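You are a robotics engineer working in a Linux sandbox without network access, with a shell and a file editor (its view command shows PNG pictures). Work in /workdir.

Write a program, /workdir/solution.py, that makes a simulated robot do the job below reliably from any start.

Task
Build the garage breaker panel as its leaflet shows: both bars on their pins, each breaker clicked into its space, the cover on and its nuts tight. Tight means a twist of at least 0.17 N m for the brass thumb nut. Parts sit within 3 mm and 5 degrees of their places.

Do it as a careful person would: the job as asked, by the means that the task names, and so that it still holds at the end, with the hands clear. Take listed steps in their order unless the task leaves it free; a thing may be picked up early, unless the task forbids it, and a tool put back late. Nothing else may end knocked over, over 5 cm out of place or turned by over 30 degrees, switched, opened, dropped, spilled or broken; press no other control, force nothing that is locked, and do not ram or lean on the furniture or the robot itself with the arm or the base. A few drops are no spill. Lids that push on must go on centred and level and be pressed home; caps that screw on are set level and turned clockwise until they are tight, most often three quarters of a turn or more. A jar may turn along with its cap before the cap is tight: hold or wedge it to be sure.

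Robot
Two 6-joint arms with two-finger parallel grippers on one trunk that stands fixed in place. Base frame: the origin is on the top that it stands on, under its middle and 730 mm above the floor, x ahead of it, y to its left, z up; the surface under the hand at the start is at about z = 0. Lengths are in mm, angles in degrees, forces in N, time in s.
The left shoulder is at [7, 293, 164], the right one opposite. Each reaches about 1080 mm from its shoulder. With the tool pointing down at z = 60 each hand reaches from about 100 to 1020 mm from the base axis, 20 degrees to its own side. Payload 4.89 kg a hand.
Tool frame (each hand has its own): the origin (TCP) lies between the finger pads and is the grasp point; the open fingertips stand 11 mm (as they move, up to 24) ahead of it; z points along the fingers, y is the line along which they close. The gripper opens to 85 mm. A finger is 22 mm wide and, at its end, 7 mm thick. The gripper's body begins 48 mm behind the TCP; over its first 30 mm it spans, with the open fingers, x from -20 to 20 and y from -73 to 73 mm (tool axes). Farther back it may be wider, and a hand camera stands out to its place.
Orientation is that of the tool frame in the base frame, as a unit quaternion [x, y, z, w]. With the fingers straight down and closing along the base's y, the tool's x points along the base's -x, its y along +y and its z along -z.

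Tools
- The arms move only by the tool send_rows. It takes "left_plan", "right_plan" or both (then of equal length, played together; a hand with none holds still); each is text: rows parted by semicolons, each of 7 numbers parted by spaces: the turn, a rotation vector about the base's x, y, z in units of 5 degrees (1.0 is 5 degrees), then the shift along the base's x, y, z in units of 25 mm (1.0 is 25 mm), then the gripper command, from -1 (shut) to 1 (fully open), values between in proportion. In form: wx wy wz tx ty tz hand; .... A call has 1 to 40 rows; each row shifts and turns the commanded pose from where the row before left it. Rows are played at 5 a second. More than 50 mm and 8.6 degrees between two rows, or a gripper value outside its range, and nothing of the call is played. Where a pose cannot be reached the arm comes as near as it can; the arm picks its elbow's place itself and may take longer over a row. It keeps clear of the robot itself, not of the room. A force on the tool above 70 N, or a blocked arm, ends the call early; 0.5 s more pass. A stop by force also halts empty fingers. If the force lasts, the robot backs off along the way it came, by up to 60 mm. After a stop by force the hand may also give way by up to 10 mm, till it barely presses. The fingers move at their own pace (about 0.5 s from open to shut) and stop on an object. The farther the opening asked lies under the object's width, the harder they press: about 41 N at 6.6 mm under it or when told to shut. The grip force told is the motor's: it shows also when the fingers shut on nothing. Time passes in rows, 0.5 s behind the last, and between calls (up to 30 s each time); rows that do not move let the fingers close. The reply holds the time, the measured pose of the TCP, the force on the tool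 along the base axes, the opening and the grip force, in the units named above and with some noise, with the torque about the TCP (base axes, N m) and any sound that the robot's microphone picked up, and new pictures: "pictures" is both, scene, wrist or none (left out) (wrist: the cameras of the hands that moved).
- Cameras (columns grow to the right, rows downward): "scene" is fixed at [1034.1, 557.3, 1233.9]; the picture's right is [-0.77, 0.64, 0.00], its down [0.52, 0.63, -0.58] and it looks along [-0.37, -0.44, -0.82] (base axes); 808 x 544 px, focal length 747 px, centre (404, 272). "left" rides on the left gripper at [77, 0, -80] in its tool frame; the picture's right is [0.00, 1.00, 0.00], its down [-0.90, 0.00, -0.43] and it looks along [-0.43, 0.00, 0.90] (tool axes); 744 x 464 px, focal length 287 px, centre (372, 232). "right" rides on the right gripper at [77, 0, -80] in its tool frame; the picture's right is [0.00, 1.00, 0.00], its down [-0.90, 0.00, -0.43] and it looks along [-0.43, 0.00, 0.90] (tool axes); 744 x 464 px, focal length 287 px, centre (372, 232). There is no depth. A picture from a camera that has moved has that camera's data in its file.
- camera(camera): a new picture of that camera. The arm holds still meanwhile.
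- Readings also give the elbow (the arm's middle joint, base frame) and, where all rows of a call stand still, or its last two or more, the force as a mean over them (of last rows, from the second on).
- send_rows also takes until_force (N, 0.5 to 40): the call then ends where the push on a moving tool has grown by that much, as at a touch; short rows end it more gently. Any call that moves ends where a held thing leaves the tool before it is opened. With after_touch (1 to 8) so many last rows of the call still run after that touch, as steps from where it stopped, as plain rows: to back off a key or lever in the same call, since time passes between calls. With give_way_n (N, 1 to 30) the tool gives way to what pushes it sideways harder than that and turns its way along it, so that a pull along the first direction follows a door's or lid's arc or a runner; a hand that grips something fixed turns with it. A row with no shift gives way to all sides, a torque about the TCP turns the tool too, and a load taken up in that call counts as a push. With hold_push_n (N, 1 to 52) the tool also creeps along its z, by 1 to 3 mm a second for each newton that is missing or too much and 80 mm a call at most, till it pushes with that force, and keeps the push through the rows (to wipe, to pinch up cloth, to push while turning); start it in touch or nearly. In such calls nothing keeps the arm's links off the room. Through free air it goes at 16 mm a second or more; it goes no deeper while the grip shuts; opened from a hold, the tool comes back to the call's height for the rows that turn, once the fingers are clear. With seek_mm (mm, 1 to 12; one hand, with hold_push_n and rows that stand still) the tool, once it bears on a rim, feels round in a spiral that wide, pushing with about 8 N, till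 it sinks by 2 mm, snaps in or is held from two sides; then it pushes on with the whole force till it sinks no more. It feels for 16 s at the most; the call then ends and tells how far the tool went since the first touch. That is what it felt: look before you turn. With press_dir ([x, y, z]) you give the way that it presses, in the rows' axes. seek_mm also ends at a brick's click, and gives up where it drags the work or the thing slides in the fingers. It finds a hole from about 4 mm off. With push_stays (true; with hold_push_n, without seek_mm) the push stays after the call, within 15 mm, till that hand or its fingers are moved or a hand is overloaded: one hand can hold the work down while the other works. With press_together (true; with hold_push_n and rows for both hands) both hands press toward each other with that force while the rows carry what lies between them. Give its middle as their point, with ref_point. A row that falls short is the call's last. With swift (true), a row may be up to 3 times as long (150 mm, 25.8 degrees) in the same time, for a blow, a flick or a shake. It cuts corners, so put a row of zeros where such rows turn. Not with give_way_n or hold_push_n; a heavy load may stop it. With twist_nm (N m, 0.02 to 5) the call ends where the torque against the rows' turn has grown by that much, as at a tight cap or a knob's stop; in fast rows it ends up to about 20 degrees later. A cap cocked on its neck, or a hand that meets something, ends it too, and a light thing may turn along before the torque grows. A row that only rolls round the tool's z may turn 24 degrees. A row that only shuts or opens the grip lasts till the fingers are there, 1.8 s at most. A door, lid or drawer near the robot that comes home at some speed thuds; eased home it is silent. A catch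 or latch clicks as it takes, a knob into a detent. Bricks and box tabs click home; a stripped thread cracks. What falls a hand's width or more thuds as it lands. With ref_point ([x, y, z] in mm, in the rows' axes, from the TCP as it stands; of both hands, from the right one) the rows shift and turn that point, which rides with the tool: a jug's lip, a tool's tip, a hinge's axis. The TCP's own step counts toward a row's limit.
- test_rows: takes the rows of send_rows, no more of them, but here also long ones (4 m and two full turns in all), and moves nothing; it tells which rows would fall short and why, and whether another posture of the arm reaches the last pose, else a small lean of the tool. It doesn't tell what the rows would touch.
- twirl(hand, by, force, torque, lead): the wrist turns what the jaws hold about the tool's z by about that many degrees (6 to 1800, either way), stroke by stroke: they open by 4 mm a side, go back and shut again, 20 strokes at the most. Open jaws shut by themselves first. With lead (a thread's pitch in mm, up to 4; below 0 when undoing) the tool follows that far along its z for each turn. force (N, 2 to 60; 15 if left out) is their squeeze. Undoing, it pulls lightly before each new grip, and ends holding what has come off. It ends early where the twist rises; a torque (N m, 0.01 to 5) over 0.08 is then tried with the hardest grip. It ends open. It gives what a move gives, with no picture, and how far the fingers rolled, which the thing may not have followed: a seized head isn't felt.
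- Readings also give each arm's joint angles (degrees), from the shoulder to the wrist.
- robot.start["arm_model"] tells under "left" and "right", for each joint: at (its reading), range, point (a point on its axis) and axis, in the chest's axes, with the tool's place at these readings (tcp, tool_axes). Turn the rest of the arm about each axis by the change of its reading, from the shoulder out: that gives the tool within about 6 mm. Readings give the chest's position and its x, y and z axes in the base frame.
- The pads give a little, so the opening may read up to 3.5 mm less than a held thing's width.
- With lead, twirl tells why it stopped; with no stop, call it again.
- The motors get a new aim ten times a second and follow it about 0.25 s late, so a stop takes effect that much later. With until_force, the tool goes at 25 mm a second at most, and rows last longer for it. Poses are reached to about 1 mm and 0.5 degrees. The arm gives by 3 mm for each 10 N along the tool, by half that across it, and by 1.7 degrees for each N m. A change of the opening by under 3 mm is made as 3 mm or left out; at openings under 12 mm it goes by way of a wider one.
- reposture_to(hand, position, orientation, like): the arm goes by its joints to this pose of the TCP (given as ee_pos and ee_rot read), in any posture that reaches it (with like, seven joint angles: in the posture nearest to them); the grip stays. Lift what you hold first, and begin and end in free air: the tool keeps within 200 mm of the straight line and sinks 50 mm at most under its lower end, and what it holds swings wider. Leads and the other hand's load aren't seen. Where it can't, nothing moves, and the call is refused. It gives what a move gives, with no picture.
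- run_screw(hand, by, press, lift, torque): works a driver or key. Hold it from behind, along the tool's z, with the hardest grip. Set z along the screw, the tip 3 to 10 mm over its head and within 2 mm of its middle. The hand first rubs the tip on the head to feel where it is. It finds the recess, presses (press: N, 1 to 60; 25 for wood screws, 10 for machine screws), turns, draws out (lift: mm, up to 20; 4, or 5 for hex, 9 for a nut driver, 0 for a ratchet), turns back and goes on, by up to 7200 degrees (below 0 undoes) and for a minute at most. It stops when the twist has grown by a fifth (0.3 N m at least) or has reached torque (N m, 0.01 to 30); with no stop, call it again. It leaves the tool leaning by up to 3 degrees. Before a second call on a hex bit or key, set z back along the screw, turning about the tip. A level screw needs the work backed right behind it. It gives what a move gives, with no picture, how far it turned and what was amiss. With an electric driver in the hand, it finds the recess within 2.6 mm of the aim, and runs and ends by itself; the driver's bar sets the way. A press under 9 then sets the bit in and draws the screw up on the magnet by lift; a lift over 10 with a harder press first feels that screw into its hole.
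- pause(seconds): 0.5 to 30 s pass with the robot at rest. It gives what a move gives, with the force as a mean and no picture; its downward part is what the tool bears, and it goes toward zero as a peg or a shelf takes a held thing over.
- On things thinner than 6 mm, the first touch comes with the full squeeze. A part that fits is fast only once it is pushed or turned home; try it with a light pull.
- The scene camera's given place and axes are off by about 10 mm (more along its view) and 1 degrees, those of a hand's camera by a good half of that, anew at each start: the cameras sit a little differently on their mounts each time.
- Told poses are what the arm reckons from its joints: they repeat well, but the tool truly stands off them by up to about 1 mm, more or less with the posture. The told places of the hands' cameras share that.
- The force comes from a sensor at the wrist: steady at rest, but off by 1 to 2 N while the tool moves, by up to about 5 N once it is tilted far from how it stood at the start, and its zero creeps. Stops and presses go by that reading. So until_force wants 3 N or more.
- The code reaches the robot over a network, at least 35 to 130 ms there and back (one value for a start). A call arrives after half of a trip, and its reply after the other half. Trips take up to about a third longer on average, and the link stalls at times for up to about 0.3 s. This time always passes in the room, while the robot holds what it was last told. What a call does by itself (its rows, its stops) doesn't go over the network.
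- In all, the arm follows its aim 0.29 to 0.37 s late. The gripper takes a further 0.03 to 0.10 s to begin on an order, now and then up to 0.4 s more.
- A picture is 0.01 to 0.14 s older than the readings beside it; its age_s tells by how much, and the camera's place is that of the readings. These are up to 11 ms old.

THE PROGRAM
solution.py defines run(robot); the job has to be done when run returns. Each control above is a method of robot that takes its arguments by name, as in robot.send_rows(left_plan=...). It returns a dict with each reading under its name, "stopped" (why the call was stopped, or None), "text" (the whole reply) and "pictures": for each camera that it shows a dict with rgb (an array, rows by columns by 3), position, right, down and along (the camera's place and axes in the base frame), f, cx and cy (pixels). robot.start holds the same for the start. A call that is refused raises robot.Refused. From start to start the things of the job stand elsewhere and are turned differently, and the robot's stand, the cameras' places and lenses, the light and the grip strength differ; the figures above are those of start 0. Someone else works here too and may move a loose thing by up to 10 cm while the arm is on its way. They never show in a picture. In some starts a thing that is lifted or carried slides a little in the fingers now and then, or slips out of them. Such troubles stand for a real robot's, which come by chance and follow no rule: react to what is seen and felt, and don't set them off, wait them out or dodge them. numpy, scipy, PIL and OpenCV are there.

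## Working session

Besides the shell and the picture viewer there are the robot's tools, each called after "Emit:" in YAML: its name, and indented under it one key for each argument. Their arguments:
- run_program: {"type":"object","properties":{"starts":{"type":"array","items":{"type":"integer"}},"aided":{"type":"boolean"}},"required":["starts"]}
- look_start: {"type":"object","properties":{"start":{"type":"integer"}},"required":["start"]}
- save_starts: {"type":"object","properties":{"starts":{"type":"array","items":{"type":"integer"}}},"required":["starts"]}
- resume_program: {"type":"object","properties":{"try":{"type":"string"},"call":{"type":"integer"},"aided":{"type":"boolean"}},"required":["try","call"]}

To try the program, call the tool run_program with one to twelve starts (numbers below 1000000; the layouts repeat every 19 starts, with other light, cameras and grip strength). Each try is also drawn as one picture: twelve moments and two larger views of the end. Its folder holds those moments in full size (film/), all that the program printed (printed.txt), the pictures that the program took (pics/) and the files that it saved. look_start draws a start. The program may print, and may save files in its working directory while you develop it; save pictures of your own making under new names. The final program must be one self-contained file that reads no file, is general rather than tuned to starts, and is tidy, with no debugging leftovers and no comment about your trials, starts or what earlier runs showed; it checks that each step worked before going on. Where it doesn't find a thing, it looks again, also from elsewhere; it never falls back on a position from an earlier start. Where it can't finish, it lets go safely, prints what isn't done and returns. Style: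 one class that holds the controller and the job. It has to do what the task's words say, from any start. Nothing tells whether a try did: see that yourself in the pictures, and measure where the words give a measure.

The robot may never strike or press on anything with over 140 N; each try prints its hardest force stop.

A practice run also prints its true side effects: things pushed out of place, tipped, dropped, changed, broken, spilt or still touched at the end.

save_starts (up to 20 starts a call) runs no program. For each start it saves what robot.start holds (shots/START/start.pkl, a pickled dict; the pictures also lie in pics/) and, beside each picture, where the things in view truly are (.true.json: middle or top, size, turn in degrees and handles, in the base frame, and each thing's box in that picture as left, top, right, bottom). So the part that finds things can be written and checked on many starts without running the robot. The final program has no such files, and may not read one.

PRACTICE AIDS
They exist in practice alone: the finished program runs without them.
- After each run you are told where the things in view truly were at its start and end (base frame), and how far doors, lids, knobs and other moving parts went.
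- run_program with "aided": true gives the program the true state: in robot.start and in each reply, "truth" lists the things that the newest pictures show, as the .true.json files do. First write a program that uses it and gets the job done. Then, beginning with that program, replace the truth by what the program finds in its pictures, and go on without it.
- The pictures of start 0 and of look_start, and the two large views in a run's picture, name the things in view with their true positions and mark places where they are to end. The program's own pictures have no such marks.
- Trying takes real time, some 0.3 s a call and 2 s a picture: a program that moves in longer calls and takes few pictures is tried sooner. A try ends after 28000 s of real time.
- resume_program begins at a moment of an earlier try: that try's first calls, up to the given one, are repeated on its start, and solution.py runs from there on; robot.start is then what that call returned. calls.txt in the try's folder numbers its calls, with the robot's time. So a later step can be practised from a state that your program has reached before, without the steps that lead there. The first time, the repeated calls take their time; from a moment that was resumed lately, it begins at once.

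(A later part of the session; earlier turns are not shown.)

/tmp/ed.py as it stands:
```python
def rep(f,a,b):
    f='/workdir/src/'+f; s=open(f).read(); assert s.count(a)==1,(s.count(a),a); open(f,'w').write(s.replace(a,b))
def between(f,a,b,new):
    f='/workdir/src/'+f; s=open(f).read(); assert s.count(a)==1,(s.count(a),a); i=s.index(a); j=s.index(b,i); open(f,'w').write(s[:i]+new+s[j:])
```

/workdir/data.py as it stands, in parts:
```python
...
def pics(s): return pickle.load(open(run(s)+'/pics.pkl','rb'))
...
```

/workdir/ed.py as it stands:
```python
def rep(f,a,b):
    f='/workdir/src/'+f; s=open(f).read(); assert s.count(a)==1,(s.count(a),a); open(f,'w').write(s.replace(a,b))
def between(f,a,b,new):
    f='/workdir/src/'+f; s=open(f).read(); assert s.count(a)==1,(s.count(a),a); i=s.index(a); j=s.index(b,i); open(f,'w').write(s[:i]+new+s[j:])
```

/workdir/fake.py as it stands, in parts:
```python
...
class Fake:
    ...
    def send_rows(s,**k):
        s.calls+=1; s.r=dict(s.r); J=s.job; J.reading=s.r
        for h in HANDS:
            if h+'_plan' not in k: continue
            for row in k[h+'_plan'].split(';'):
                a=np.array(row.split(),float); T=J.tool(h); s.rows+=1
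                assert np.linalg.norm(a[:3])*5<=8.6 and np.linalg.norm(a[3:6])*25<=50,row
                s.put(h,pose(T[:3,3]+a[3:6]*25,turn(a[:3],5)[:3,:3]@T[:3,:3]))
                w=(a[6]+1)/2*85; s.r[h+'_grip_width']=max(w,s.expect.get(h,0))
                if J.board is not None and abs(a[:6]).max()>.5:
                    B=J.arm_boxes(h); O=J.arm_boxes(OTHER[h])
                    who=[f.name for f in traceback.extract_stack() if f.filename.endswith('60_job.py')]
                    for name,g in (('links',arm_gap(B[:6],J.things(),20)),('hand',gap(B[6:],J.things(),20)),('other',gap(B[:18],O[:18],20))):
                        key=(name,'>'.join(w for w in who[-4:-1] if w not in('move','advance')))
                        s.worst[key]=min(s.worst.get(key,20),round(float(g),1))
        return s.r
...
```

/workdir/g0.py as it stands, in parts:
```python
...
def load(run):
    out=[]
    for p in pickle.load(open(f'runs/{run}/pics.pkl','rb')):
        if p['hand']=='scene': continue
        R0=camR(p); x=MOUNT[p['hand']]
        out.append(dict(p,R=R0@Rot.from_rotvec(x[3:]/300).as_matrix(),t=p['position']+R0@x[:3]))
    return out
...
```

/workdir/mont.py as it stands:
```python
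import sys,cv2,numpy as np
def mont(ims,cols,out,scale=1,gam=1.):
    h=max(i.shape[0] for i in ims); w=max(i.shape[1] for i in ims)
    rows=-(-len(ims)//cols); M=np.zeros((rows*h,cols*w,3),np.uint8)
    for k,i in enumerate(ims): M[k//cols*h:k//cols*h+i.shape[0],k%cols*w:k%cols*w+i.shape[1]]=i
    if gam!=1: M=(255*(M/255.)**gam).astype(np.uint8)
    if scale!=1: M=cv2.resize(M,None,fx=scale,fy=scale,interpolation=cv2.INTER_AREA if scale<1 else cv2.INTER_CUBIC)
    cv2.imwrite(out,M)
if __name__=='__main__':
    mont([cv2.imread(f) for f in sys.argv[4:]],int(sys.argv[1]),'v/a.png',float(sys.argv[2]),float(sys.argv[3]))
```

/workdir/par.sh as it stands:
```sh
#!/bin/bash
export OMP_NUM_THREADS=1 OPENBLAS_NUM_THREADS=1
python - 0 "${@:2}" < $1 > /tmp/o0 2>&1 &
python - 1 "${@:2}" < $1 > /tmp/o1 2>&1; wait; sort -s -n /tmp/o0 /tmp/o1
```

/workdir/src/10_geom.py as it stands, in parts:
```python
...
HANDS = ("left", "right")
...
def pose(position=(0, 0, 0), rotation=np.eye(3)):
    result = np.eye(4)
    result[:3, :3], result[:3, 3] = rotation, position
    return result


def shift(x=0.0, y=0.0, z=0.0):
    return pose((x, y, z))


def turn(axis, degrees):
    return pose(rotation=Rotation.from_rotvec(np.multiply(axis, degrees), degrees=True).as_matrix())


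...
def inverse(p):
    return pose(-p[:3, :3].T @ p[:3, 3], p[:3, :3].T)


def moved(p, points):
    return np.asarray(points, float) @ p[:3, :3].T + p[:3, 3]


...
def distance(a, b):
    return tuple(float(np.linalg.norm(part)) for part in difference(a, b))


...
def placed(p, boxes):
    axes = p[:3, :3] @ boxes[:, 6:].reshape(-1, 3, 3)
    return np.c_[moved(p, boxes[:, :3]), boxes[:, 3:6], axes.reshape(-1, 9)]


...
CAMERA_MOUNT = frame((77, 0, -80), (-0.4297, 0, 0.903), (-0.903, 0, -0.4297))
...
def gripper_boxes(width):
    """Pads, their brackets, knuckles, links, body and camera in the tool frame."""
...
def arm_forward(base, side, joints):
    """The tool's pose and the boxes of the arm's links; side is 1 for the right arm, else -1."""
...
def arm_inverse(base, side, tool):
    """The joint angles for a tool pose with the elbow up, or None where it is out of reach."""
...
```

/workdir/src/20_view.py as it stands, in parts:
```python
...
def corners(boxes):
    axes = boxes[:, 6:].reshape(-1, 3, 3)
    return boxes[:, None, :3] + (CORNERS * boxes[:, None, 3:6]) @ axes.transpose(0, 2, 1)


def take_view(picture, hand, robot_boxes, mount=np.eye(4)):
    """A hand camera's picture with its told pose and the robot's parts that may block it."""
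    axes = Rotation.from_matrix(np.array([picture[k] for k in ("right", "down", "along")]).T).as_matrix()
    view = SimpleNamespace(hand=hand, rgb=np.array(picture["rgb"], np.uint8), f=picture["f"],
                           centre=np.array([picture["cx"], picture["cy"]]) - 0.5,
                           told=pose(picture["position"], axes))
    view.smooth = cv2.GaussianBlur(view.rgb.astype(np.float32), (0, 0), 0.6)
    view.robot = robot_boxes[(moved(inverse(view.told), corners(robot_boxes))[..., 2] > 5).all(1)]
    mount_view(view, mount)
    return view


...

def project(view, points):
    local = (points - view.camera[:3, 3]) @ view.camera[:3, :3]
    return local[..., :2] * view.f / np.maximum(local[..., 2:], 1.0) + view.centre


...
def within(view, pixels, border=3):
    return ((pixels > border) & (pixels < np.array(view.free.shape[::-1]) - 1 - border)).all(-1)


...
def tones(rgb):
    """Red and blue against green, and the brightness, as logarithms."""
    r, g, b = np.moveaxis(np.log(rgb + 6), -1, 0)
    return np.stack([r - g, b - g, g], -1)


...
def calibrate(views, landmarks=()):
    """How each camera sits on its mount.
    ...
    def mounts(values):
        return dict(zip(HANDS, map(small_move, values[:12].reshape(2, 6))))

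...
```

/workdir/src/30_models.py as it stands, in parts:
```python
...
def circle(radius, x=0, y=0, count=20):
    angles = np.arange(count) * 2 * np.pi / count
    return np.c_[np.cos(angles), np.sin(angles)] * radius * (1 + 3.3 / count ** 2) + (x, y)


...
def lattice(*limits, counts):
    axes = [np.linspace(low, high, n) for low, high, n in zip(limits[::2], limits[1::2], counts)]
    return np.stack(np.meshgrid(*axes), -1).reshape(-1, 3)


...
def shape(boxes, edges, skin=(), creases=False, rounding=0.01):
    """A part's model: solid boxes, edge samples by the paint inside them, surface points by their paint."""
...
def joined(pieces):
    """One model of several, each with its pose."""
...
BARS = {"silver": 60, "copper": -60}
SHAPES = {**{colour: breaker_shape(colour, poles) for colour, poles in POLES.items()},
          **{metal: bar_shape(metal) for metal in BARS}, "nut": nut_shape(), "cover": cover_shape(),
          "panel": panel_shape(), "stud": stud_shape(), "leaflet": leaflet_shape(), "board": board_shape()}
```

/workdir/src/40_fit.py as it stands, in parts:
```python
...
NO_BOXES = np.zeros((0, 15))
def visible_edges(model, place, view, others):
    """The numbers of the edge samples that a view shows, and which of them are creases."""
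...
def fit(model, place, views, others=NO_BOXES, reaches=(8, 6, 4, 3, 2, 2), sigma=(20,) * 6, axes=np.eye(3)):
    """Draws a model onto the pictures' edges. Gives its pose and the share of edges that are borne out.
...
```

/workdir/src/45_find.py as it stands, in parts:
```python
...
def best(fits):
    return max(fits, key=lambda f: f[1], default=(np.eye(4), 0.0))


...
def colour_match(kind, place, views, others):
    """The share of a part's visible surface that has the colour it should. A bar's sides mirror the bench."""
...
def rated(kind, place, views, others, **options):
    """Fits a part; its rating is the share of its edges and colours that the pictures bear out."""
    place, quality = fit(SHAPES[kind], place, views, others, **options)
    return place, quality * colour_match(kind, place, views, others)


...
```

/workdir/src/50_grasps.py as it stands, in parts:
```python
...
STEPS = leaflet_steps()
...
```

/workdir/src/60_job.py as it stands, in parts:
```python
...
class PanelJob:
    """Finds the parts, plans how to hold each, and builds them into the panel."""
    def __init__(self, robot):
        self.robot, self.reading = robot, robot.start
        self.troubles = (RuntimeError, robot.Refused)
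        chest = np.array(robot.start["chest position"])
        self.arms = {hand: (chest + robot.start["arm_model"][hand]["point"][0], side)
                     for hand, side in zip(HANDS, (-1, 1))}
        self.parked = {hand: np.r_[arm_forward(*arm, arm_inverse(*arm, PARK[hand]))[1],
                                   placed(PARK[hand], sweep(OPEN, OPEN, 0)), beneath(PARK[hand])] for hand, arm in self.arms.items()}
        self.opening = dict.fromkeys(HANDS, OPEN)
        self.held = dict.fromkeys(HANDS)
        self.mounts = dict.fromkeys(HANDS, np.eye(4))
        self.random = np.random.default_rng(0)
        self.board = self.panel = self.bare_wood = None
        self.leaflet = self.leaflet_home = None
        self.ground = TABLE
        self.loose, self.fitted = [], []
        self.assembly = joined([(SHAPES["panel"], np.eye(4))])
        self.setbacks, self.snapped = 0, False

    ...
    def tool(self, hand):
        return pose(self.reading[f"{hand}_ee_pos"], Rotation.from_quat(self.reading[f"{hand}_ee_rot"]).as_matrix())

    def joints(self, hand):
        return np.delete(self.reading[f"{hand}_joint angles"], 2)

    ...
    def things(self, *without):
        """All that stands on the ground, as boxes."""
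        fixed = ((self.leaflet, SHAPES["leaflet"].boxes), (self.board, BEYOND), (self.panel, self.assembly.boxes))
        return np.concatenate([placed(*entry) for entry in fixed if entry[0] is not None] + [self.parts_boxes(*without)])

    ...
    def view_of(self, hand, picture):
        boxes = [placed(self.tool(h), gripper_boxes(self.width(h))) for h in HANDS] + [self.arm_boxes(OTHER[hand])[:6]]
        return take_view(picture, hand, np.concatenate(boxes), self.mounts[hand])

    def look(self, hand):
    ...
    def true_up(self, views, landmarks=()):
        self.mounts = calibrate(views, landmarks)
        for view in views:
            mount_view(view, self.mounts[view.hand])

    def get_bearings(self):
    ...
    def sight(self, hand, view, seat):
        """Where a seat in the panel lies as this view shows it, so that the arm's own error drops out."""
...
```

```bash
cd /workdir && cat > /tmp/t.py <<'E'
from ed import *
between('20_view.py','def take_view(','def project(','''def take_view(picture, hand, robot_boxes):
    """A hand camera's picture with its told pose and the robot's parts that may block it."""
    axes = Rotation.from_matrix(np.array([picture[k] for k in ("right", "down", "along")]).T).as_matrix()
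    view = SimpleNamespace(hand=hand, rgb=np.array(picture["rgb"], np.uint8), f=picture["f"],
                           centre=np.array([picture["cx"], picture["cy"]]) - 0.5,
                           told=pose(picture["position"], axes))
    view.smooth = cv2.GaussianBlur(view.rgb.astype(np.float32), (0, 0), 0.6)
    view.robot = robot_boxes[(moved(inverse(view.told), corners(robot_boxes))[..., 2] > 5).all(1)]
    return view


def mount_view(view, mount, wood):
    """Corrects the camera's pose, masks the robot, and fits the wood's tones to this picture's brightness."""
    view.camera, view.maps = view.told @ mount, {}
    view.free = np.ones(view.rgb.shape[:2], np.uint8)
    for outline in project(view, corners(view.robot)):
        cv2.fillConvexPoly(view.free, cv2.convexHull(outline.astype(np.int32)), 0)
    every = tones(view.smooth[::4, ::4][view.free[::4, ::4] > 0])
    like = every[(np.linalg.norm(every[:, :2] - wood[:2], axis=1) < 0.1) & (every[:, 2] > wood[2] - 0.9)]
    view.wood = np.median(np.r_[like, [wood] * 300], axis=0)
    return view


def wood_tones(views):
    """The colour standard of one camera: the tones of the wood, which is the warmer half of the bench."""
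    bench, seen = lattice(250, 750, -400, 400, 0, 0, counts=(51, 81, 1)), []
    for view in views:
        pixels = project(view, bench)
        column, row = pixels[within(view, pixels)].astype(int).T
        seen.append(view.smooth[row, column][view.free[row, column] > 0])
    every = tones(np.concatenate(seen))
    warmth = every[:, 0] - every[:, 1]
    wood = np.median(every[warmth > np.median(warmth)], axis=0)
    for _ in range(3):
        wood = np.median(every[np.linalg.norm(every[:, :2] - wood[:2], axis=1) < 0.1], axis=0)
    return wood


''')
rep('60_job.py','''        self.mounts = dict.fromkeys(HANDS, np.eye(4))
''','''        self.mounts = dict.fromkeys(HANDS, np.eye(4))
        self.woods = dict.fromkeys(HANDS, np.zeros(3))
''')
rep('60_job.py','''        return take_view(picture, hand, np.concatenate(boxes), self.mounts[hand])
''','''        return mount_view(take_view(picture, hand, np.concatenate(boxes)), self.mounts[hand], self.woods[hand])
''')
rep('60_job.py','''        self.mounts = calibrate(views, landmarks)
        for view in views:
            mount_view(view, self.mounts[view.hand])
''','''        """Learns how each camera sits on its mount and how it shows colours."""
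        self.mounts = calibrate(views, landmarks)
        self.woods = {hand: wood_tones([view for view in views if view.hand == hand]) for hand in HANDS}
        for view in views:
            mount_view(view, self.mounts[view.hand], self.woods[view.hand])
''')
E
python - < /tmp/t.py
cat > dv.py <<'E'
import glob,pickle,time,os,data
for f in sorted(glob.glob('/workdir/src/[1-6]*.py')): exec(compile(open(f).read(),f,'exec'))
from mont import mont
np.set_printoptions(linewidth=200,suppress=True,precision=2)
ARM={'left':(np.array([60,420,164.]),-1),'right':(np.array([60,-420,164.]),1)}
def mkview(p):
    if 'tools' not in p:
        T=pose(p['position'],np.array([p['right'],p['down'],p['along']]).T)@inverse(CAMERA_MOUNT); p=dict(p,tools={h:T for h in HANDS},widths={h:85 for h in HANDS},truth=None,tag='')
    B=np.concatenate([placed(p['tools'][h],gripper_boxes(p['widths'][h])) for h in HANDS])
    v=mount_view(take_view(p,p['hand'],B),np.eye(4),np.zeros(3)); v.tag=p['tag']; v.tools=p['tools']; v.widths=p['widths']; v.truth=p['truth']; return v
def views(s,survey=True):
    V=[mkview(p) for p in data.pics(s)]; f=f'/workdir/v/cal{s}.pkl'
    if not os.path.exists(f): pickle.dump(calibrate([v for v in V if v.tag=='survey']),open(f,'wb'))
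    M=pickle.load(open(f,'rb')); W={h:wood_tones([v for v in V if v.tag=='survey' and v.hand==h]) for h in HANDS}
    for v in V: mount_view(v,M[v.hand],W[v.hand])
    return [v for v in V if v.tag=='survey' or not survey]
def draw(v,items,others=None,crop=None,scale=2,gam=.8):
    im=cv2.resize((255*(v.rgb[:,:,::-1]/255.)**gam).astype(np.uint8),None,fx=scale,fy=scale,interpolation=cv2.INTER_CUBIC)
    for k,(m,T) in enumerate(items):
        O=np.concatenate([NO_BOXES]+[placed(t,n.boxes) for j,(n,t) in enumerate(items) if j!=k])
        i,c=visible_edges(m,T,v,O)
        for u in project(v,moved(T,m.edges[i,:3])):
            cv2.circle(im,tuple(((u+.5)*scale*16-8).astype(int)),12 if scale>1.5 else 6,(255,0,255) if k%2 else (0,255,0),-1,cv2.LINE_AA,4)
    if crop is not None:
        c,r=crop; u=((project(v,np.array(c,float))+.5)*scale).astype(int); im=cv2.copyMakeBorder(im,r,r,r,r,0); u=np.clip(u,0,[744*scale,464*scale]).astype(int); im=im[u[1]:u[1]+2*r,u[0]:u[0]+2*r]
    return im
def T_of(t): return shift(*t['centre'][:2],t['foot_top_z'][0])@turn(Z,t['yaw'])
def show(T): return np.r_[T[:3,3],Rotation.from_matrix(T[:3,:3]).as_euler('xyz',degrees=True)]
NAMES={'white':'white','green':'green','blue':'blue','red':'red','yellow':'yellow','silver':'neutral','copper':'ground','nut':'brass'}
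COUNT={'silver':1,'copper':1,'white':1,'green':1,'blue':4,'red':3,'yellow':1,'nut':4}
def centre(kind,T): return moved(T,(0,0,7 if kind=='nut' else 6.5 if kind in BARS else 33))
def some_looks(run,keep=lambda n:True):
    out={}
    with open(f'/workdir/runs/{run}/looks.pkl','rb') as f:
        while True:
            try: d=pickle.load(f)
            except EOFError: return out
            if keep(d['n']): out[d['n']]=d
looks=some_looks
class _R:
    class Refused(Exception): pass
    start=pickle.load(open('/workdir/shots/0/start.pkl','rb'))
def at(d,mounts=None,woods=None):
    """the job and the view at a look"""
    J=PanelJob(_R); st=dict(d['state']); J.fitted=[(SHAPES[k],seat) for (k,_),seat in zip(STEPS,st.pop('seats'))]; st.pop('done'); vars(J).update(st)
    J.assembly=joined([(SHAPES['panel'],np.eye(4))]+J.fitted)
    if mounts: J.mounts=mounts
    if woods: J.woods=woods
    p=dict(d['picture']); p['rgb']=cv2.imdecode(p['rgb'],1); return J,J.view_of(d['hand'],p)
def sheet(ims,cols,name='a'):
    h=max(i.shape[0] for i in ims); w=max(i.shape[1] for i in ims)
    ims=[cv2.copyMakeBorder(i,0,h-i.shape[0],0,w-i.shape[1],0) for i in ims]; ims+=[0*ims[0]]*(-len(ims)%cols)
    cv2.imwrite(f'/workdir/v/{name}.png',np.vstack([np.hstack(ims[k:k+cols]) for k in range(0,len(ims),cols)]))
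def first_views(run,s):
    """the two start pictures and the first survey of a run"""
    L=some_looks(f'{run}_start{s}',lambda n:n<31); K=[k for k in sorted(L) if 'survey' in L[k]['stack']]
    class R(_R): start=pickle.load(open(f'/workdir/shots/{s}/start.pkl','rb'))
    J=PanelJob(R); V=[J.view_of(h,R.start['pictures'][h]) for h in HANDS]+[at(L[k])[1] for k in K]
    tr={(t['name'],tuple(np.round(t['centre']))):t for k in K for t in L[k]['truth']}
    return J,V,list(tr.values())
def woods_of(run,s):
    V=first_views(run,s)[1]; return {h:wood_tones([v for v in V if v.hand==h]) for h in HANDS}
def six(T): return np.r_[T[:3,3],Rotation.from_matrix(T[:3,:3]).as_rotvec(degrees=True)]
E
sed -i 's/mount_view(v,J.mounts\[v.hand\])/mount_view(v,J.mounts[v.hand],J.woods[v.hand])/; s/'"'mounts')"'/'"'mounts','woods')"'/' detect_test.txt
cat > /tmp/p.py <<'E'
from dv import *
import sys
for s in list(range(39))[int(sys.argv[1])::2]:
    if s<19:
        V=views(s); print(s,*[np.r_[wood_tones([v for v in V if v.hand==h]),np.ptp([v.wood for v in V if v.hand==h],axis=0)] for h in HANDS],flush=True)
    else:
        class R: 
            Refused=Exception; start=pickle.load(open(f'shots/{s}/start.pkl','rb'))
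        J=PanelJob(R); o=[]
        for h in HANDS:
            o.append(wood_tones([J.view_of(h,R.start['pictures'][h])])); T=arm_forward(*J.arms[h],J.joints(h))[0]
            o.append((round(distance(T,J.tool(h))[0]),arm_inverse(*J.arms[h],J.tool(h)) is not None and round(abs(arm_inverse(*J.arms[h],J.tool(h))-J.joints(h)).max())))
        print(s,*o,flush=True)
E
./par.sh /tmp/p.py
```

```text
0 [ 0.17 -0.35  4.94  0.02  0.02  0.15] [ 0.14 -0.32  4.87  0.02  0.03  0.25]
1 [ 0.23 -0.31  4.72  0.01  0.01  0.14] [ 0.2  -0.3   4.72  0.01  0.01  0.29]
2 [ 0.18 -0.31  4.82  0.01  0.01  0.19] [ 0.21 -0.34  4.95  0.01  0.02  0.26]
3 [ 0.15 -0.33  4.82  0.01  0.01  0.27] [ 0.19 -0.33  4.75  0.    0.01  0.17]
4 [ 0.15 -0.31  4.82  0.01  0.01  0.09] [ 0.11 -0.26  4.81  0.    0.01  0.16]
5 [ 0.19 -0.33  4.78  0.01  0.01  0.21] [ 0.15 -0.33  4.89  0.01  0.01  0.27]
6 [ 0.15 -0.32  4.71  0.01  0.01  0.26] [ 0.16 -0.33  4.68  0.01  0.01  0.16]
7 [ 0.18 -0.42  4.97  0.01  0.02  0.18] [ 0.22 -0.41  4.96  0.    0.01  0.18]
8 [ 0.18 -0.33  4.77  0.01  0.01  0.18] [ 0.16 -0.31  4.83  0.01  0.01  0.33]
9 [ 0.23 -0.34  4.82  0.01  0.01  0.24] [ 0.19 -0.33  4.96  0.01  0.01  0.18]
10 [ 0.18 -0.29  4.77  0.    0.02  0.17] [ 0.15 -0.29  4.92  0.    0.01  0.16]
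11 [ 0.13 -0.26  4.82  0.    0.01  0.16] [ 0.12 -0.26  4.77  0.01  0.01  0.23]
12 [ 0.15 -0.29  4.8   0.01  0.01  0.23] [ 0.17 -0.3   4.7   0.01  0.02  0.21]
13 [ 0.22 -0.34  4.7   0.01  0.01  0.16] [ 0.21 -0.34  4.69  0.01  0.01  0.28]
14 [ 0.19 -0.32  4.89  0.    0.01  0.14] [ 0.2  -0.31  4.85  0.01  0.02  0.2 ]
15 [ 0.16 -0.3   4.67  0.    0.01  0.07] [ 0.38 -0.47  4.57  0.    0.01  0.24]
16 [ 0.15 -0.27  4.77  0.01  0.01  0.21] [ 0.14 -0.27  4.73  0.    0.01  0.36]
17 [ 0.17 -0.28  4.92  0.01  0.02  0.19] [ 0.17 -0.27  4.91  0.    0.02  0.16]
18 [ 0.24 -0.38  4.76  0.01  0.02  0.17] [ 0.14 -0.35  4.72  0.01  0.01  0.27]
19 [ 0.21 -0.35  4.55] (0, 0) [ 0.17 -0.33  4.81] (0, 0)
20 [ 0.18 -0.34  4.65] (1, 0) [ 0.25 -0.37  4.66] (0, 0)
21 [ 0.2  -0.37  4.64] (1, 0) [ 0.18 -0.38  4.75] (0, 0)
22 [ 0.14 -0.33  4.91] (0, 0) [ 0.15 -0.32  4.94] (1, 0)
23 [ 0.23 -0.38  4.76] (1, 0) [ 0.22 -0.37  4.75] (0, 0)
24 [ 0.2  -0.34  4.75] (0, 0) [ 0.21 -0.35  4.87] (0, 0)
25 [ 0.13 -0.24  5.  ] (0, 0) [ 0.15 -0.25  4.89] (0, 0)
26 [ 0.19 -0.36  4.8 ] (1, 0) [ 0.16 -0.33  4.64] (1, 0)
27 [ 0.18 -0.31  4.6 ] (1, 0) [ 0.15 -0.3   4.76] (1, 0)
28 [ 0.16 -0.34  4.77] (0, 0) [ 0.14 -0.31  4.83] (1, 0)
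29 [ 0.16 -0.38  4.86] (1, 0) [ 0.21 -0.36  4.71] (1, 0)
30 [ 0.13 -0.32  4.63] (1, 0) [ 0.2  -0.34  4.79] (1, 0)
31 [ 0.24 -0.39  4.7 ] (1, 0) [ 0.33 -0.43  4.59] (1, 0)
32 [ 0.17 -0.32  4.76] (0, 0) [ 0.15 -0.31  4.76] (0, 0)
33 [ 0.19 -0.31  4.75] (0, 0) [ 0.18 -0.29  4.85] (0, 0)
34 [ 0.16 -0.28  4.74] (1, 0) [ 0.06 -0.21  4.83] (1, 0)
35 [ 0.15 -0.27  4.74] (0, 0) [ 0.15 -0.27  4.94] (0, 0)
36 [ 0.22 -0.37  4.7 ] (1, 0) [ 0.2  -0.34  4.62] (0, 0)
37 [ 0.23 -0.4   4.65] (0, 0) [ 0.21 -0.37  4.63] (1, 0)
38 [ 0.19 -0.39  4.88] (1, 0) [ 0.18 -0.38  4.83] (1, 0)
```

```bash
cd /workdir && cat > /tmp/p.py <<'E'
from dv import *
import sys,dv
for run,s in [('014',7),('014',18),('014',0),('014',2),('014',5),('014',8),('014',11),('014',12),('014',14),('013',1),('013',4),('013',6),('013',9),('013',10)][int(sys.argv[1])::2]:
    W=woods_of(run,s); res={}
    with open(f'/workdir/runs/{run}_start{s}/looks.pkl','rb') as f:
        while True:
            try: d=pickle.load(f)
            except EOFError: break
            last=d['stack'].split('>')[-2]
            if last not in('lower','hand_over','confirm','set_down'): continue
            try: J,v=at(d,woods=W)
            except Exception as e: print(s,e); break
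            if last=='confirm':
                kind,seat=STEPS[len(J.fitted)]; part=J.loose[-1]
                try: place=J.sight(d['hand'],v,seat)
                except RuntimeError as e: print(s,d['n'],e); continue
                T,q=fit(SHAPES[kind],place,[v],J.things(part),reaches=(6,5,4,3,2),sigma=(2,2,2,.5,.5,1)); c=colour_match(kind,T,[v],J.things(part))
            else:
                h=[h for h in HANDS if J.held[h]][0]; part=J.held[h]; kind=part.kind; tool=J.tool(h)
                slides = [shift(x, 0, z) for x, z in ((0, 0), (0, 6), (0, 12), (6, 0), (-6, 0))] + [turn(Y, 14), turn(Y, -14)]
                T,r=best(rated(kind, tool @ slide @ part.grip, [v], NO_BOXES, reaches=(10, 8, 5, 4, 3, 2),sigma=(5, 0.3, 5, 0.1, 3, 0.1), axes=tool[:3, :3]) for slide in slides)
                c=colour_match(kind,T,[v],NO_BOXES); q=r/c
            res.setdefault(last,[]).append((q*c,q,c,kind,d['n']))
    print(s,' || '.join(k+' '+' '.join('%s@%d %.2f=%.2f*%.2f'%(r[3][:3],r[4],*r[:3]) for r in sorted(R)[:2]) for k,R in res.items()),flush=True)
E
./par.sh /tmp/p.py
```

```text
0 lower nut@418 0.34=0.44*0.77 nut@398 0.34=0.42*0.81 || confirm nut@429 0.17=0.37*0.47 nut@409 0.23=0.45*0.51 || hand_over yel@210 0.37=0.54*0.69 red@256 0.42=0.62*0.68
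1 lower sil@44 0.32=0.44*0.71 cop@77 0.33=0.54*0.61 || confirm nut@451 0.25=0.45*0.57 nut@394 0.26=0.46*0.56 || set_down nut@422 0.23=0.35*0.64 cop@58 0.46=0.60*0.77 || hand_over blu@329 0.36=0.58*0.63 whi@92 0.42=0.57*0.74
2 lower sil@53 0.22=0.39*0.55 nut@361 0.30=0.37*0.80 || confirm nut@353 0.24=0.37*0.65 nut@409 0.25=0.39*0.64 || hand_over yel@192 0.40=0.52*0.78 whi@109 0.47=0.59*0.79 || set_down nut@449 0.21=0.24*0.87 nut@380 0.41=0.48*0.85
4 lower cov@339 0.35=0.39*0.91 red@175 0.37=0.40*0.92 || confirm nut@366 0.25=0.46*0.54 nut@386 0.27=0.46*0.59 || hand_over yel@214 0.38=0.49*0.78 red@168 0.45=0.54*0.83
5 lower sil@45 0.27=0.38*0.72 nut@369 0.31=0.39*0.79 || confirm nut@342 0.25=0.43*0.58 nut@304 0.25=0.47*0.54 || hand_over blu@214 0.29=0.57*0.52 yel@155 0.52=0.60*0.87 || set_down nut@350 0.22=0.35*0.63
6 lower nut@448 0.32=0.39*0.82 sil@38 0.36=0.42*0.84 || confirm nut@459 0.18=0.35*0.52 nut@338 0.23=0.50*0.45 || hand_over red@224 0.54=0.71*0.75 yel@179 0.55=0.65*0.83 || set_down nut@430 0.22=0.38*0.58 nut@411 0.30=0.38*0.78
7 lower sil@44 0.34=0.46*0.75 sil@138 0.35=0.45*0.76 || set_down sil@93 0.24=0.42*0.58 sil@46 0.34=0.49*0.70 || confirm sil@143 0.58=0.61*0.95
8 lower nut@312 0.30=0.39*0.78 sil@38 0.31=0.41*0.74 || confirm nut@304 0.21=0.38*0.55 nut@323 0.22=0.40*0.56 || hand_over yel@150 0.52=0.62*0.84 blu@127 0.54=0.64*0.84 || set_down nut@331 0.21=0.25*0.84 nut@368 0.34=0.40*0.84
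9 lower nut@685 0.30=0.43*0.70 nut@704 0.30=0.36*0.83 || confirm nut@738 0.22=0.40*0.54 nut@696 0.24=0.41*0.58 || hand_over red@405 0.32=0.48*0.66 whi@150 0.33=0.45*0.74 || set_down red@450 0.22=0.37*0.60
10 lower sil@38 0.30=0.42*0.72 nut@527 0.35=0.46*0.76 || confirm nut@538 0.21=0.41*0.51 nut@561 0.21=0.38*0.55 || hand_over yel@338 0.26=0.41*0.64 whi@65 0.46=0.56*0.82 || set_down nut@570 0.38=0.49*0.78 blu@454 0.54=0.64*0.85
11 lower nut@409 0.30=0.39*0.76 nut@446 0.31=0.43*0.72 || confirm nut@360 0.28=0.44*0.64 nut@380 0.30=0.44*0.68 || hand_over red@258 0.43=0.57*0.75 blu@125 0.52=0.67*0.77 || set_down nut@428 0.29=0.35*0.84 nut@389 0.37=0.44*0.84
12 lower nut@433 0.29=0.39*0.75 nut@356 0.37=0.44*0.83 || confirm nut@329 0.21=0.37*0.55 nut@405 0.21=0.43*0.48 || hand_over whi@65 0.39=0.62*0.62 yel@148 0.52=0.63*0.83 || set_down nut@375 0.28=0.35*0.80 nut@415 0.30=0.38*0.77
14 lower nut@479 0.36=0.43*0.82 nut@440 0.39=0.45*0.87 || confirm nut@431 0.21=0.44*0.49 nut@490 0.27=0.44*0.61 || set_down yel@211 0.35=0.49*0.73 cop@51 0.52=0.63*0.82 || hand_over blu@385 0.37=0.50*0.73 red@362 0.50=0.68*0.74
18 lower sil@38 0.35=0.45*0.78 cop@51 0.44=0.60*0.73 || confirm cop@56 0.48=0.65*0.75 sil@43 0.56=0.59*0.95 || hand_over whi@379 0.41=0.50*0.82 whi@296 0.45=0.53*0.84 || set_down whi@300 0.54=0.64*0.85 whi@383 0.54=0.69*0.78
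```

```bash
cd /workdir && sed -n 1,60p runs/014_start0/log.txt | cut -c1-220 | tail -30; grep -n "click" runs/014_start0/log.txt | cut -c1-200 | head -12
```

```text
     fit get_bearings 1 0.27 moved [ 0.3  0.1 -0.  -0.   0.  -0. ]
     find cover 1 [([535.0, 315.0, 33.0], 0, 0.67), ([535.0, 315.0, 33.0], 0, 0.67)]
     find white 1 [([520.0, -359.0, 31.0], 1, 0.67), ([531.0, -52.0, 47.0], 1, 0.01)]
     find green 1 [([534.0, -255.0, 31.0], 1, 0.55)]
     find blue 4 [([637.0, -428.0, 17.0], 1, 0.61), ([708.0, 65.0, 20.0], 1, 0.56), ([703.0, -192.0, 44.0], 0, 0.56), ([707.0, -247.0, 21.0], 1, 0.49)]
     find red 3 [([617.0, -194.0, 21.0], 1, 0.57), ([701.0, -7.0, 21.0], 1, 0.54), ([691.0, -120.0, 21.0], 1, 0.53)]
     find yellow 1 [([390.0, -409.0, 22.0], 1, 0.53), ([567.0, 20.0, 16.0], 1, 0.0)]
     find silver 1 [([399.0, -295.0, 26.0], 0, 0.42), ([475.0, 138.0, 19.0], 2, 0.04)]
     find copper 1 [([449.0, -295.0, 26.0], 0, 0.36), ([451.0, 24.0, 44.0], 1, 0.04)]
     find nut 4 [([687.0, 143.0, 18.0], 0, 0.48), ([644.0, 124.0, 18.0], 0, 0.48), ([616.0, 193.0, 18.0], 0, 0.46), ([587.0, 14.0, 18.0], 0, 0.43), ([397.0, -437.0, 8.0], 0.5, 0.08)]
     rated review cover 0.67 moved [ 0.   0.  -0.1  0.1  0.   0. ] truth-est 
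     rated review white 0.67 moved [-0. -0. -0. -0.  0. -0.] truth-est 
     rated review green 0.55 moved [ 0.  0.  0. -0.  0. -0.] truth-est 
     rated review blue 0.61 moved [ 0. -0.  0. -0.  0.  0.] truth-est 
     rated review blue 0.58 moved [ 0. -0. -0.  0. -0. -0.] truth-est 
     rated review blue 0.55 moved [-0.1 -0.   0.  -0.   0.  -0.1] truth-est 
     rated review blue 0.69 moved [ 0.   0.1  0.2 -0.4  0.3 -0.1] truth-est 
     rated review red 0.57 moved [-0. -0. -0.  0. -0.  0.] truth-est 
     rated review red 0.54 moved [-0.   0.  -0.   0.1 -0.1 -0. ] truth-est 
     rated review red 0.53 moved [-0. -0. -0. -0.  0. -0.] truth-est 
     rated review yellow 0.53 moved [ 0.  -0.  -0.1 -0.2  0.2 -0. ] truth-est 
     rated review silver 0.42 moved [-0.  -0.  -0.  -0.   0.1 -0. ] truth-est 
     rated review copper 0.36 moved [-0.  -0.   0.   0.   0.1 -0. ] truth-est 
     rated review nut 0.40 moved [-0.   0.   0.  -0.   0.   0.3] truth-est 
     rated review nut 0.40 moved [ 0.  -0.   0.  -0.   0.  -0.1] truth-est 
     rated review nut 0.39 moved [-0.  -0.   0.  -0.   0.   0.2] truth-est 
     rated review nut 0.36 moved [ 0.  -0.   0.  -0.  -0.   0.1] truth-est 
STOCK leaflet [287.6  58.6  -0.   -0.   -0.   80.7] panel [474.5   9.7  12.   -0.    0.   89.9] missing {}
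PLAN call 30 step 0 silver silver right  cost 0.9 part [ 399.2 -294.9   19.9    0.     0.    89.9] w 12 tilt 0
31 84 pick>travel  r 14  [ 399.6 -295.   127.1] F [ 0.3 -0.1  0.3] M 0.00 0.04 -0.01 w 22.4 
194:104 250 click  l 15 40 [475.3 -87.5  86.7] F [-0.3  0.7  1.5] M -0.07 0.05 0.00 w 44.0 stopped in row 12 (left hand): the force on the tool changed by as much as was asked; the commanded pose now 
218:119 286 click  r 15 40 [474.7 -56.   86.3] F [ 1.  -0.1  0.8] M -0.05 0.04 0.02 w 44.0 stopped in row 11 (right hand): the force on the tool changed by as much as was asked; the commanded pose now
250:141 342 click  l 15 40 [475.4 -37.4  87.2] F [-1.   0.   0.8] M -0.09 -0.12 -0.08 w 44.0 stopped in row 10 (left hand): the force on the tool changed by as much as was asked; the commanded pose no
281:164 401 click  l 15 40 [475.6 -16.3  86.7] F [-1.   0.2  1.8] M -0.08 -0.10 0.01 w 44.0 stopped in row 11 (left hand): the force on the tool changed by as much as was asked; the commanded pose now
370:220 527 click  l 15 40 [475.5   2.1  86.6] F [-0.6  0.   2.2] M -0.08 -0.11 0.01 w 44.0 stopped in row 11 (left hand): the force on the tool changed by as much as was asked; the commanded pose now
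400:243 585 click  l 15 40 [475.5  28.9  86.7] F [-0.5  0.4  1.5] M -0.04 0.00 -0.02 w 44.0 stopped in row 11 (left hand): the force on the tool changed by as much as was asked; the commanded pose now
431:266 640 click  l 15 40 [475.5  60.3  86.7] F [-0.5  0.2  1.4] M -0.34 -0.12 0.01 w 44.0 stopped in row 10 (left hand): the force on the tool changed by as much as was asked; the commanded pose now
461:289 697 click  l 15 40 [475.6  79.4  86.6] F [0.7 1.1 1.3] M -0.55 0.06 -0.09 w 44.0 stopped in row 11 (left hand): the force on the tool changed by as much as was asked; the commanded pose now li
493:312 752 click  l 15 40 [475.7 100.3  86.5] F [-0.8  0.8  1.6] M -0.31 0.06 -0.03 w 44.0 stopped in row 10 (left hand): the force on the tool changed by as much as was asked; the commanded pose now
525:335 810 click  l 15 40 [475.6 118.4  86.8] F [-0.6  0.9  2.2] M -0.41 -0.14 0.03 w 44.0 stopped in row 11 (left hand): the force on the tool changed by as much as was asked; the commanded pose now
```

```bash
cd /workdir && grep -h "SETBACK" runs/013_*/log.txt runs/014_*/log.txt | sort | uniq -c | sort -rn; grep -n "SETBACK\|PLAN\|STOCK" runs/014_start18/log.txt | cut -c1-200
```

```text
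      8 SETBACK no nut part is in sight
      6 SETBACK the white part is not seen in the right hand
      5 SETBACK no silver part can be taken
      5 SETBACK a part is not where it was
      4 SETBACK the fingers met something on the way to the red part
      3 SETBACK the nut part slipped out of the left hand
      2 SETBACK the white part slipped out of the right hand
      2 SETBACK the white part is not where it was
      2 SETBACK the silver part is not seen in the right hand
      2 SETBACK the blue part slipped out of the right hand
      1 SETBACK the yellow part slipped out of the right hand
      1 SETBACK the silver part is not seen in its seat
      1 SETBACK the red part slipped out of the right hand
      1 SETBACK the nut part slipped out of the right hand
      1 SETBACK the fingers met something on the way to the blue part
      1 SETBACK the cover part slipped out of the left hand
      1 SETBACK the copper part slipped out of the right hand
      1 SETBACK no copper part is in sight
58:STOCK leaflet [301.4  28.4  -0.   -0.   -0.   86.4] panel [483.9  50.3  12.   -0.    0.   86.9] missing {}
59:PLAN call 30 step 0 silver silver right  cost 1.0 part [ 392.3 -250.4   18.7    0.     0.    86.9] w 12 tilt 0
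82:PLAN call 43 step 1 copper copper right  cost 1.8 part [ 442.8 -253.4   18.5    0.    -0.    86.9] w 12 tilt 0
104:PLAN call 56 step 2 white white right HANDOVER cost 0.7 part [ 727.2 -198.    31.3   -8.8  -89.7   -8.8] w 74 tilt 0
117:SETBACK the white part is not seen in the right hand
190:STOCK leaflet [301.3  28.5  -0.   -0.   -0.   86.4] panel [483.8  50.2  12.    0.    0.   86.9] missing {}
191:PLAN call 105 step 2 white white right HANDOVER cost 0.6 part [ 671.9 -198.8   31.3    0.   -90.     0. ] w 74 tilt 0
204:SETBACK the white part is not seen in the right hand
277:STOCK leaflet [301.5  28.1  -0.    0.   -0.   86.4] panel [483.9  50.2  12.    0.    0.   86.9] missing {}
278:PLAN call 154 step 2 white white right HANDOVER cost 0.7 part [ 672.2 -198.5   31.3   -0.2  -90.    -0.2] w 74 tilt 0
291:SETBACK the white part is not seen in the right hand
364:STOCK leaflet [301.4  27.9  -0.   -0.   -0.   86.3] panel [483.8  50.3  12.    0.    0.   86.9] missing {}
365:PLAN call 203 step 2 white white right HANDOVER cost 0.9 part [ 672.  -198.4   31.3   -0.4  -90.    -0.4] w 74 tilt 0
378:SETBACK the white part is not seen in the right hand
451:STOCK leaflet [301.4  28.7  -0.   -0.   -0.   86.4] panel [483.7  50.3  12.    0.    0.   86.9] missing {}
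452:PLAN call 252 step 2 white white right HANDOVER cost 0.9 part [ 672.7 -198.3   31.3    0.1  -90.     0.1] w 74 tilt 0
463:SETBACK the white part slipped out of the right hand
521:STOCK leaflet [301.3  29.5  -0.   -0.   -0.   86.4] panel [483.8  50.4  12.    0.    0.   86.9] missing {}
522:PLAN call 286 step 2 white white right HANDOVER cost 1.4 part [ 675.7 -174.    31.3   -7.4  -89.8   -7.4] w 58 tilt 0
536:SETBACK the white part is not seen in the right hand
610:STOCK leaflet [301.4  28.1  -0.   -0.   -0.   86.4] panel [483.8  50.2  12.   -0.    0.   86.9] missing {}
611:PLAN call 337 step 2 white white right HANDOVER cost 1.2 part [ 674.1 -168.9   31.3   -0.2  -90.    -0.2] w 58 tilt 0
620:SETBACK the white part slipped out of the right hand
678:STOCK leaflet [301.5  28.    0.    0.   -0.   86.4] panel [483.7  50.2  12.   -0.    0.   86.9] missing {}
679:PLAN call 370 step 2 white white right HANDOVER cost 2.0 part [ 677.1 -164.3   31.3    1.   -90.     1. ] w 58 tilt 0
692:SETBACK the white part is not seen in the right hand
```

```bash
cd /workdir && sed -n 183,200p runs/014_start0/log.txt | cut -c1-420; grep -n "tighten" runs/014_start0/log.txt | cut -c1-330 | head -6; sed -n 452,466p runs/014_start18/log.txt | cut -c1-260;  sed -n 611,622p runs/014_start18/log.txt | cut -c1-260
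```

```text
95 225 hand_over>take  l 8 7 [645.6  21.8 190.9] F [0.4 1.  2.2] M 0.14 -0.05 -0.06 w 55.2 
96 226 hand_over>take>grip  l 2  [645.6  21.8 191.2] F [-1.5  2.2  2.3] M 0.12 -0.06 0.01 w 44.0 
97 228 hand_over>grip  r 2  [644.6  -5.  161.5] F [ 0.1 -1.8 -1.1] M 0.26 -0.05 -0.03 w 85.2 
98 229 hand_over>back_off  r 5  [644.7 -61.5 217.9] F [ 0.  -2.1 -1.2] M 0.29 -0.03 -0.03 w 85.2 
99 233 hand_over>park>travel  r 15  [ 450.1 -409.8  380.3] F [ 0.5  0.  -0.8] M 0.00 0.08 -0.02 w 85.2 
100 240 lower>travel  l 27  [474.3 -87.5 172.4] F [ 0.   0.2 -2. ] M -0.01 0.01 -0.02 w 44.0 
101 lower>look CAM l
     gauge white moved(tool axes) [ 0.7  0.1  1.5 -0.   0.2  0. ] truth-est [-0.   1.   0.7]
     fit sight 38 0.44 moved [ 0.7  0.1 -0.  -0.  -0.  -0.1]
102 244 lower>feel_in  l 9 9 [475.2 -87.  102.5] F [-0.3 -0.4 -0.8] M 0.06 -0.06 0.00 w 44.0 
103 247 lower>feel_in  l 12 12 [475.4 -87.2  88.9] F [-0.3  0.8  8.9] M -0.01 0.00 -0.01 w 44.0 
104 250 click  l 15 40 [475.3 -87.5  86.7] F [-0.3  0.7  1.5] M -0.07 0.05 0.00 w 44.0 stopped in row 12 (left hand): the force on the tool changed by as much as was asked; the commanded pose now lies on the row's line, as far along as t heard: snap
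105 251 release>grip  l 2  [474.8 -87.1  86.6] F [-0.7  0.5  0.8] M -0.08 -0.08 -0.01 w 54.4 
106 253 confirm>back_off  l 5  [475.2 -87.4 166.5] F [-0.8  0.  -0.6] M 0.01 -0.10 -0.02 w 54.4 
107 confirm>look CAM l
     fit sight 38 0.46 moved [ 0.8 -0.1 -0.1 -0.   0.  -0. ]
     rated confirm white 0.57 moved [ 0.1  0.1  1.1  0.1 -0.   0.2] truth-est [-0.1  1.4 -1. ]
PLAN call 107 step 3 blue blue right  cost 1.3 part [ 702.9 -192.3   12.    -0.     0.   -90.8] w 44 tilt 0
568:363 865 tighten  l 2  [ 406.8 -122.5  100.2] F [ 0.   0.5 -0.3] M -0.05 0.00 -0.02 w 34.0 
569:364 916 tighten twirl l 1  [ 407.9 -123.1   97. ] F [-0.3  0.2 -0.3] M -0.02 -0.02 -0.02 w 35.2  clock: 916.4 left_ee_pos: [407.9, -123.1, 97.0] left_ee_rot: [0.991, 0.13, -0.001, -0.007] left_contact_force: [-0.3, 0.2, -0.3] left_mean force: [-0.47, 0.25, -0.41] left_torque: [-0.02, -0.02, -0.02] left_grip_width: 35.2 left_
570:365 920 tighten  l 16  [ 406.3 -123.3   97.1] F [0. 0. 0.] M 0.00 0.02 -0.04 w 35.2 
571:366 975 tighten twirl l 1  [ 407.4 -123.1   94.7] F [-1.2  0.1  0.3] M -0.02 -0.16 -0.03 w 37.6  clock: 974.6 left_ee_pos: [407.4, -123.1, 94.7] left_ee_rot: [0.992, 0.126, -0.005, 0.0] left_contact_force: [-1.2, 0.1, 0.3] left_mean force: [-1.15, 0.06, 0.21] left_torque: [-0.02, -0.16, -0.03] left_grip_width: 37.6 left_grip
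572:367 978 tighten  l 16  [ 406.1 -122.6   94.8] F [ 0.1  0.  -0.1] M 0.01 0.04 -0.03 w 34.4 
573:368 1018 tighten twirl l 1  [ 407.3 -123.2   93. ] F [-0.3  0.7  0.4] M -0.07 0.00 -0.03 w 37.2 the twist at the wrist rose to the torque asked for clock: 1018.5 left_ee_pos: [407.3, -123.2, 93.0] left_ee_rot: [0.962, 0.271, 0.004, 0.001] left_contact_force: [-0.3, 0.7, 0.4] left_mean force: [-0.25, 0.79, 0.31] left_torque: 
PLAN call 252 step 2 white white right HANDOVER cost 0.9 part [ 672.7 -198.3   31.3    0.1  -90.     0.1] w 74 tilt 0
253 527 pick>travel  r 12  [ 649.6 -198.5  111.7] F [-0.1 -0.6  0.4] M 0.09 0.00 0.00 w 85.2 
254 pick>look CAM r
     rated review blue 0.59 moved [-1.1  0.2 -0.1  0.1  0.1  0.1] truth-est [ 1.3  0.3 -0.3]
     rated review red 0.61 moved [-0.7 -1.  -0.2  0.2  0.   0.8] truth-est [0.4 1.6 0.2]
     rated review white 0.63 moved [-0.4 -0.4 -0.2  0.   0.1  0.1] truth-est [ 0.7  0.8 -0.1]
255 532 pick>take  r 10 7 [ 648.6 -198.5   33.7] F [ 0.3 -0.5  0.6] M 0.07 0.06 0.00 w 85.2 
256 533 pick>take>grip  r 2  [ 648.5 -198.4   34.1] F [ 0.7 -0.3  1.9] M 0.01 0.08 0.00 w 74.0 
257 535 lift  r 3 18 [ 648.1 -198.4   48.6] F [-0.7 -0.4 -2.1] M 0.06 -0.08 -0.02 w 74.0 
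258 536 lift  r 6  [ 649.  -198.2  129.6] F [ 0.1  0.1 -2.1] M -0.02 0.02 -0.02 w 74.0 
259 538 hand_over>travel  r 17  [ 655.3 -145.5  154.8] F [ 0.1 -1.1  0.3] M 0.13 -0.01 -0.02 w 0.0 stopped in row 5 (right hand): the held thing left the tool; the commanded pose is now the measured one heard: thud
SETBACK the white part slipped out of the right hand
260 541 let_go>park>travel  r 12  [ 449.7 -409.8  380.3] F [ 0.3  0.2 -0.3] M -0.03 0.07 -0.01 w 0.0 
261 543 survey>travel  l 6  [452.5 290.3 279.8] F [-0.5  0.5  0.5] M -0.02 -0.06 0.01 w 85.2 
262 survey>look CAM l
PLAN call 337 step 2 white white right HANDOVER cost 1.2 part [ 674.1 -168.9   31.3   -0.2  -90.    -0.2] w 58 tilt 0
338 702 pick>travel  r 14  [ 645.  -160.1  117.3] F [-0.1 -0.9  0.3] M 0.12 -0.01 -0.02 w 69.2 
339 pick>look CAM r
     rated review red 0.65 moved [ 0.3 -1.8 -0.1  0.  -0.  -0.5] truth-est [-0.7  2.5  0.1]
     rated review white 0.59 moved [ 0.3 -0.6 -0.1 -0.  -0.1  0.2] truth-est [-0.4  1.5 -0.1]
340 706 pick>take  r 10 7 [ 645.8 -161.9   37.5] F [-0.2 -0.2  0.7] M 0.02 -0.01 -0.02 w 69.2 
341 708 pick>take>grip  r 2  [ 645.8 -161.9   37.6] F [ 0.2 -0.6  0.7] M -0.06 0.03 0.02 w 58.0 
342 710 lift  r 3 18 [ 645.1 -162.    53.3] F [ 0.  -0.4 -2.5] M 0.06 0.02 -0.04 w 58.0 
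343 711 lift  r 5  [ 646.4 -162.   131.9] F [-0.1 -0.3  0. ] M 0.03 0.00 -0.01 w 0.0 stopped in row 5 (right hand): the held thing left the tool; the commanded pose is now the measured one
SETBACK the white part slipped out of the right hand
344 715 let_go>park>travel  r 14  [ 450.1 -410.1  379.8] F [ 0.  -0.1 -0.1] M 0.01 0.01 -0.03 w 0.0 
345 716 survey>travel  l 6  [390.7 313.7 279.9] F [-0.1  0.4 -0.2] M -0.04 0.00 0.00 w 85.2 
```

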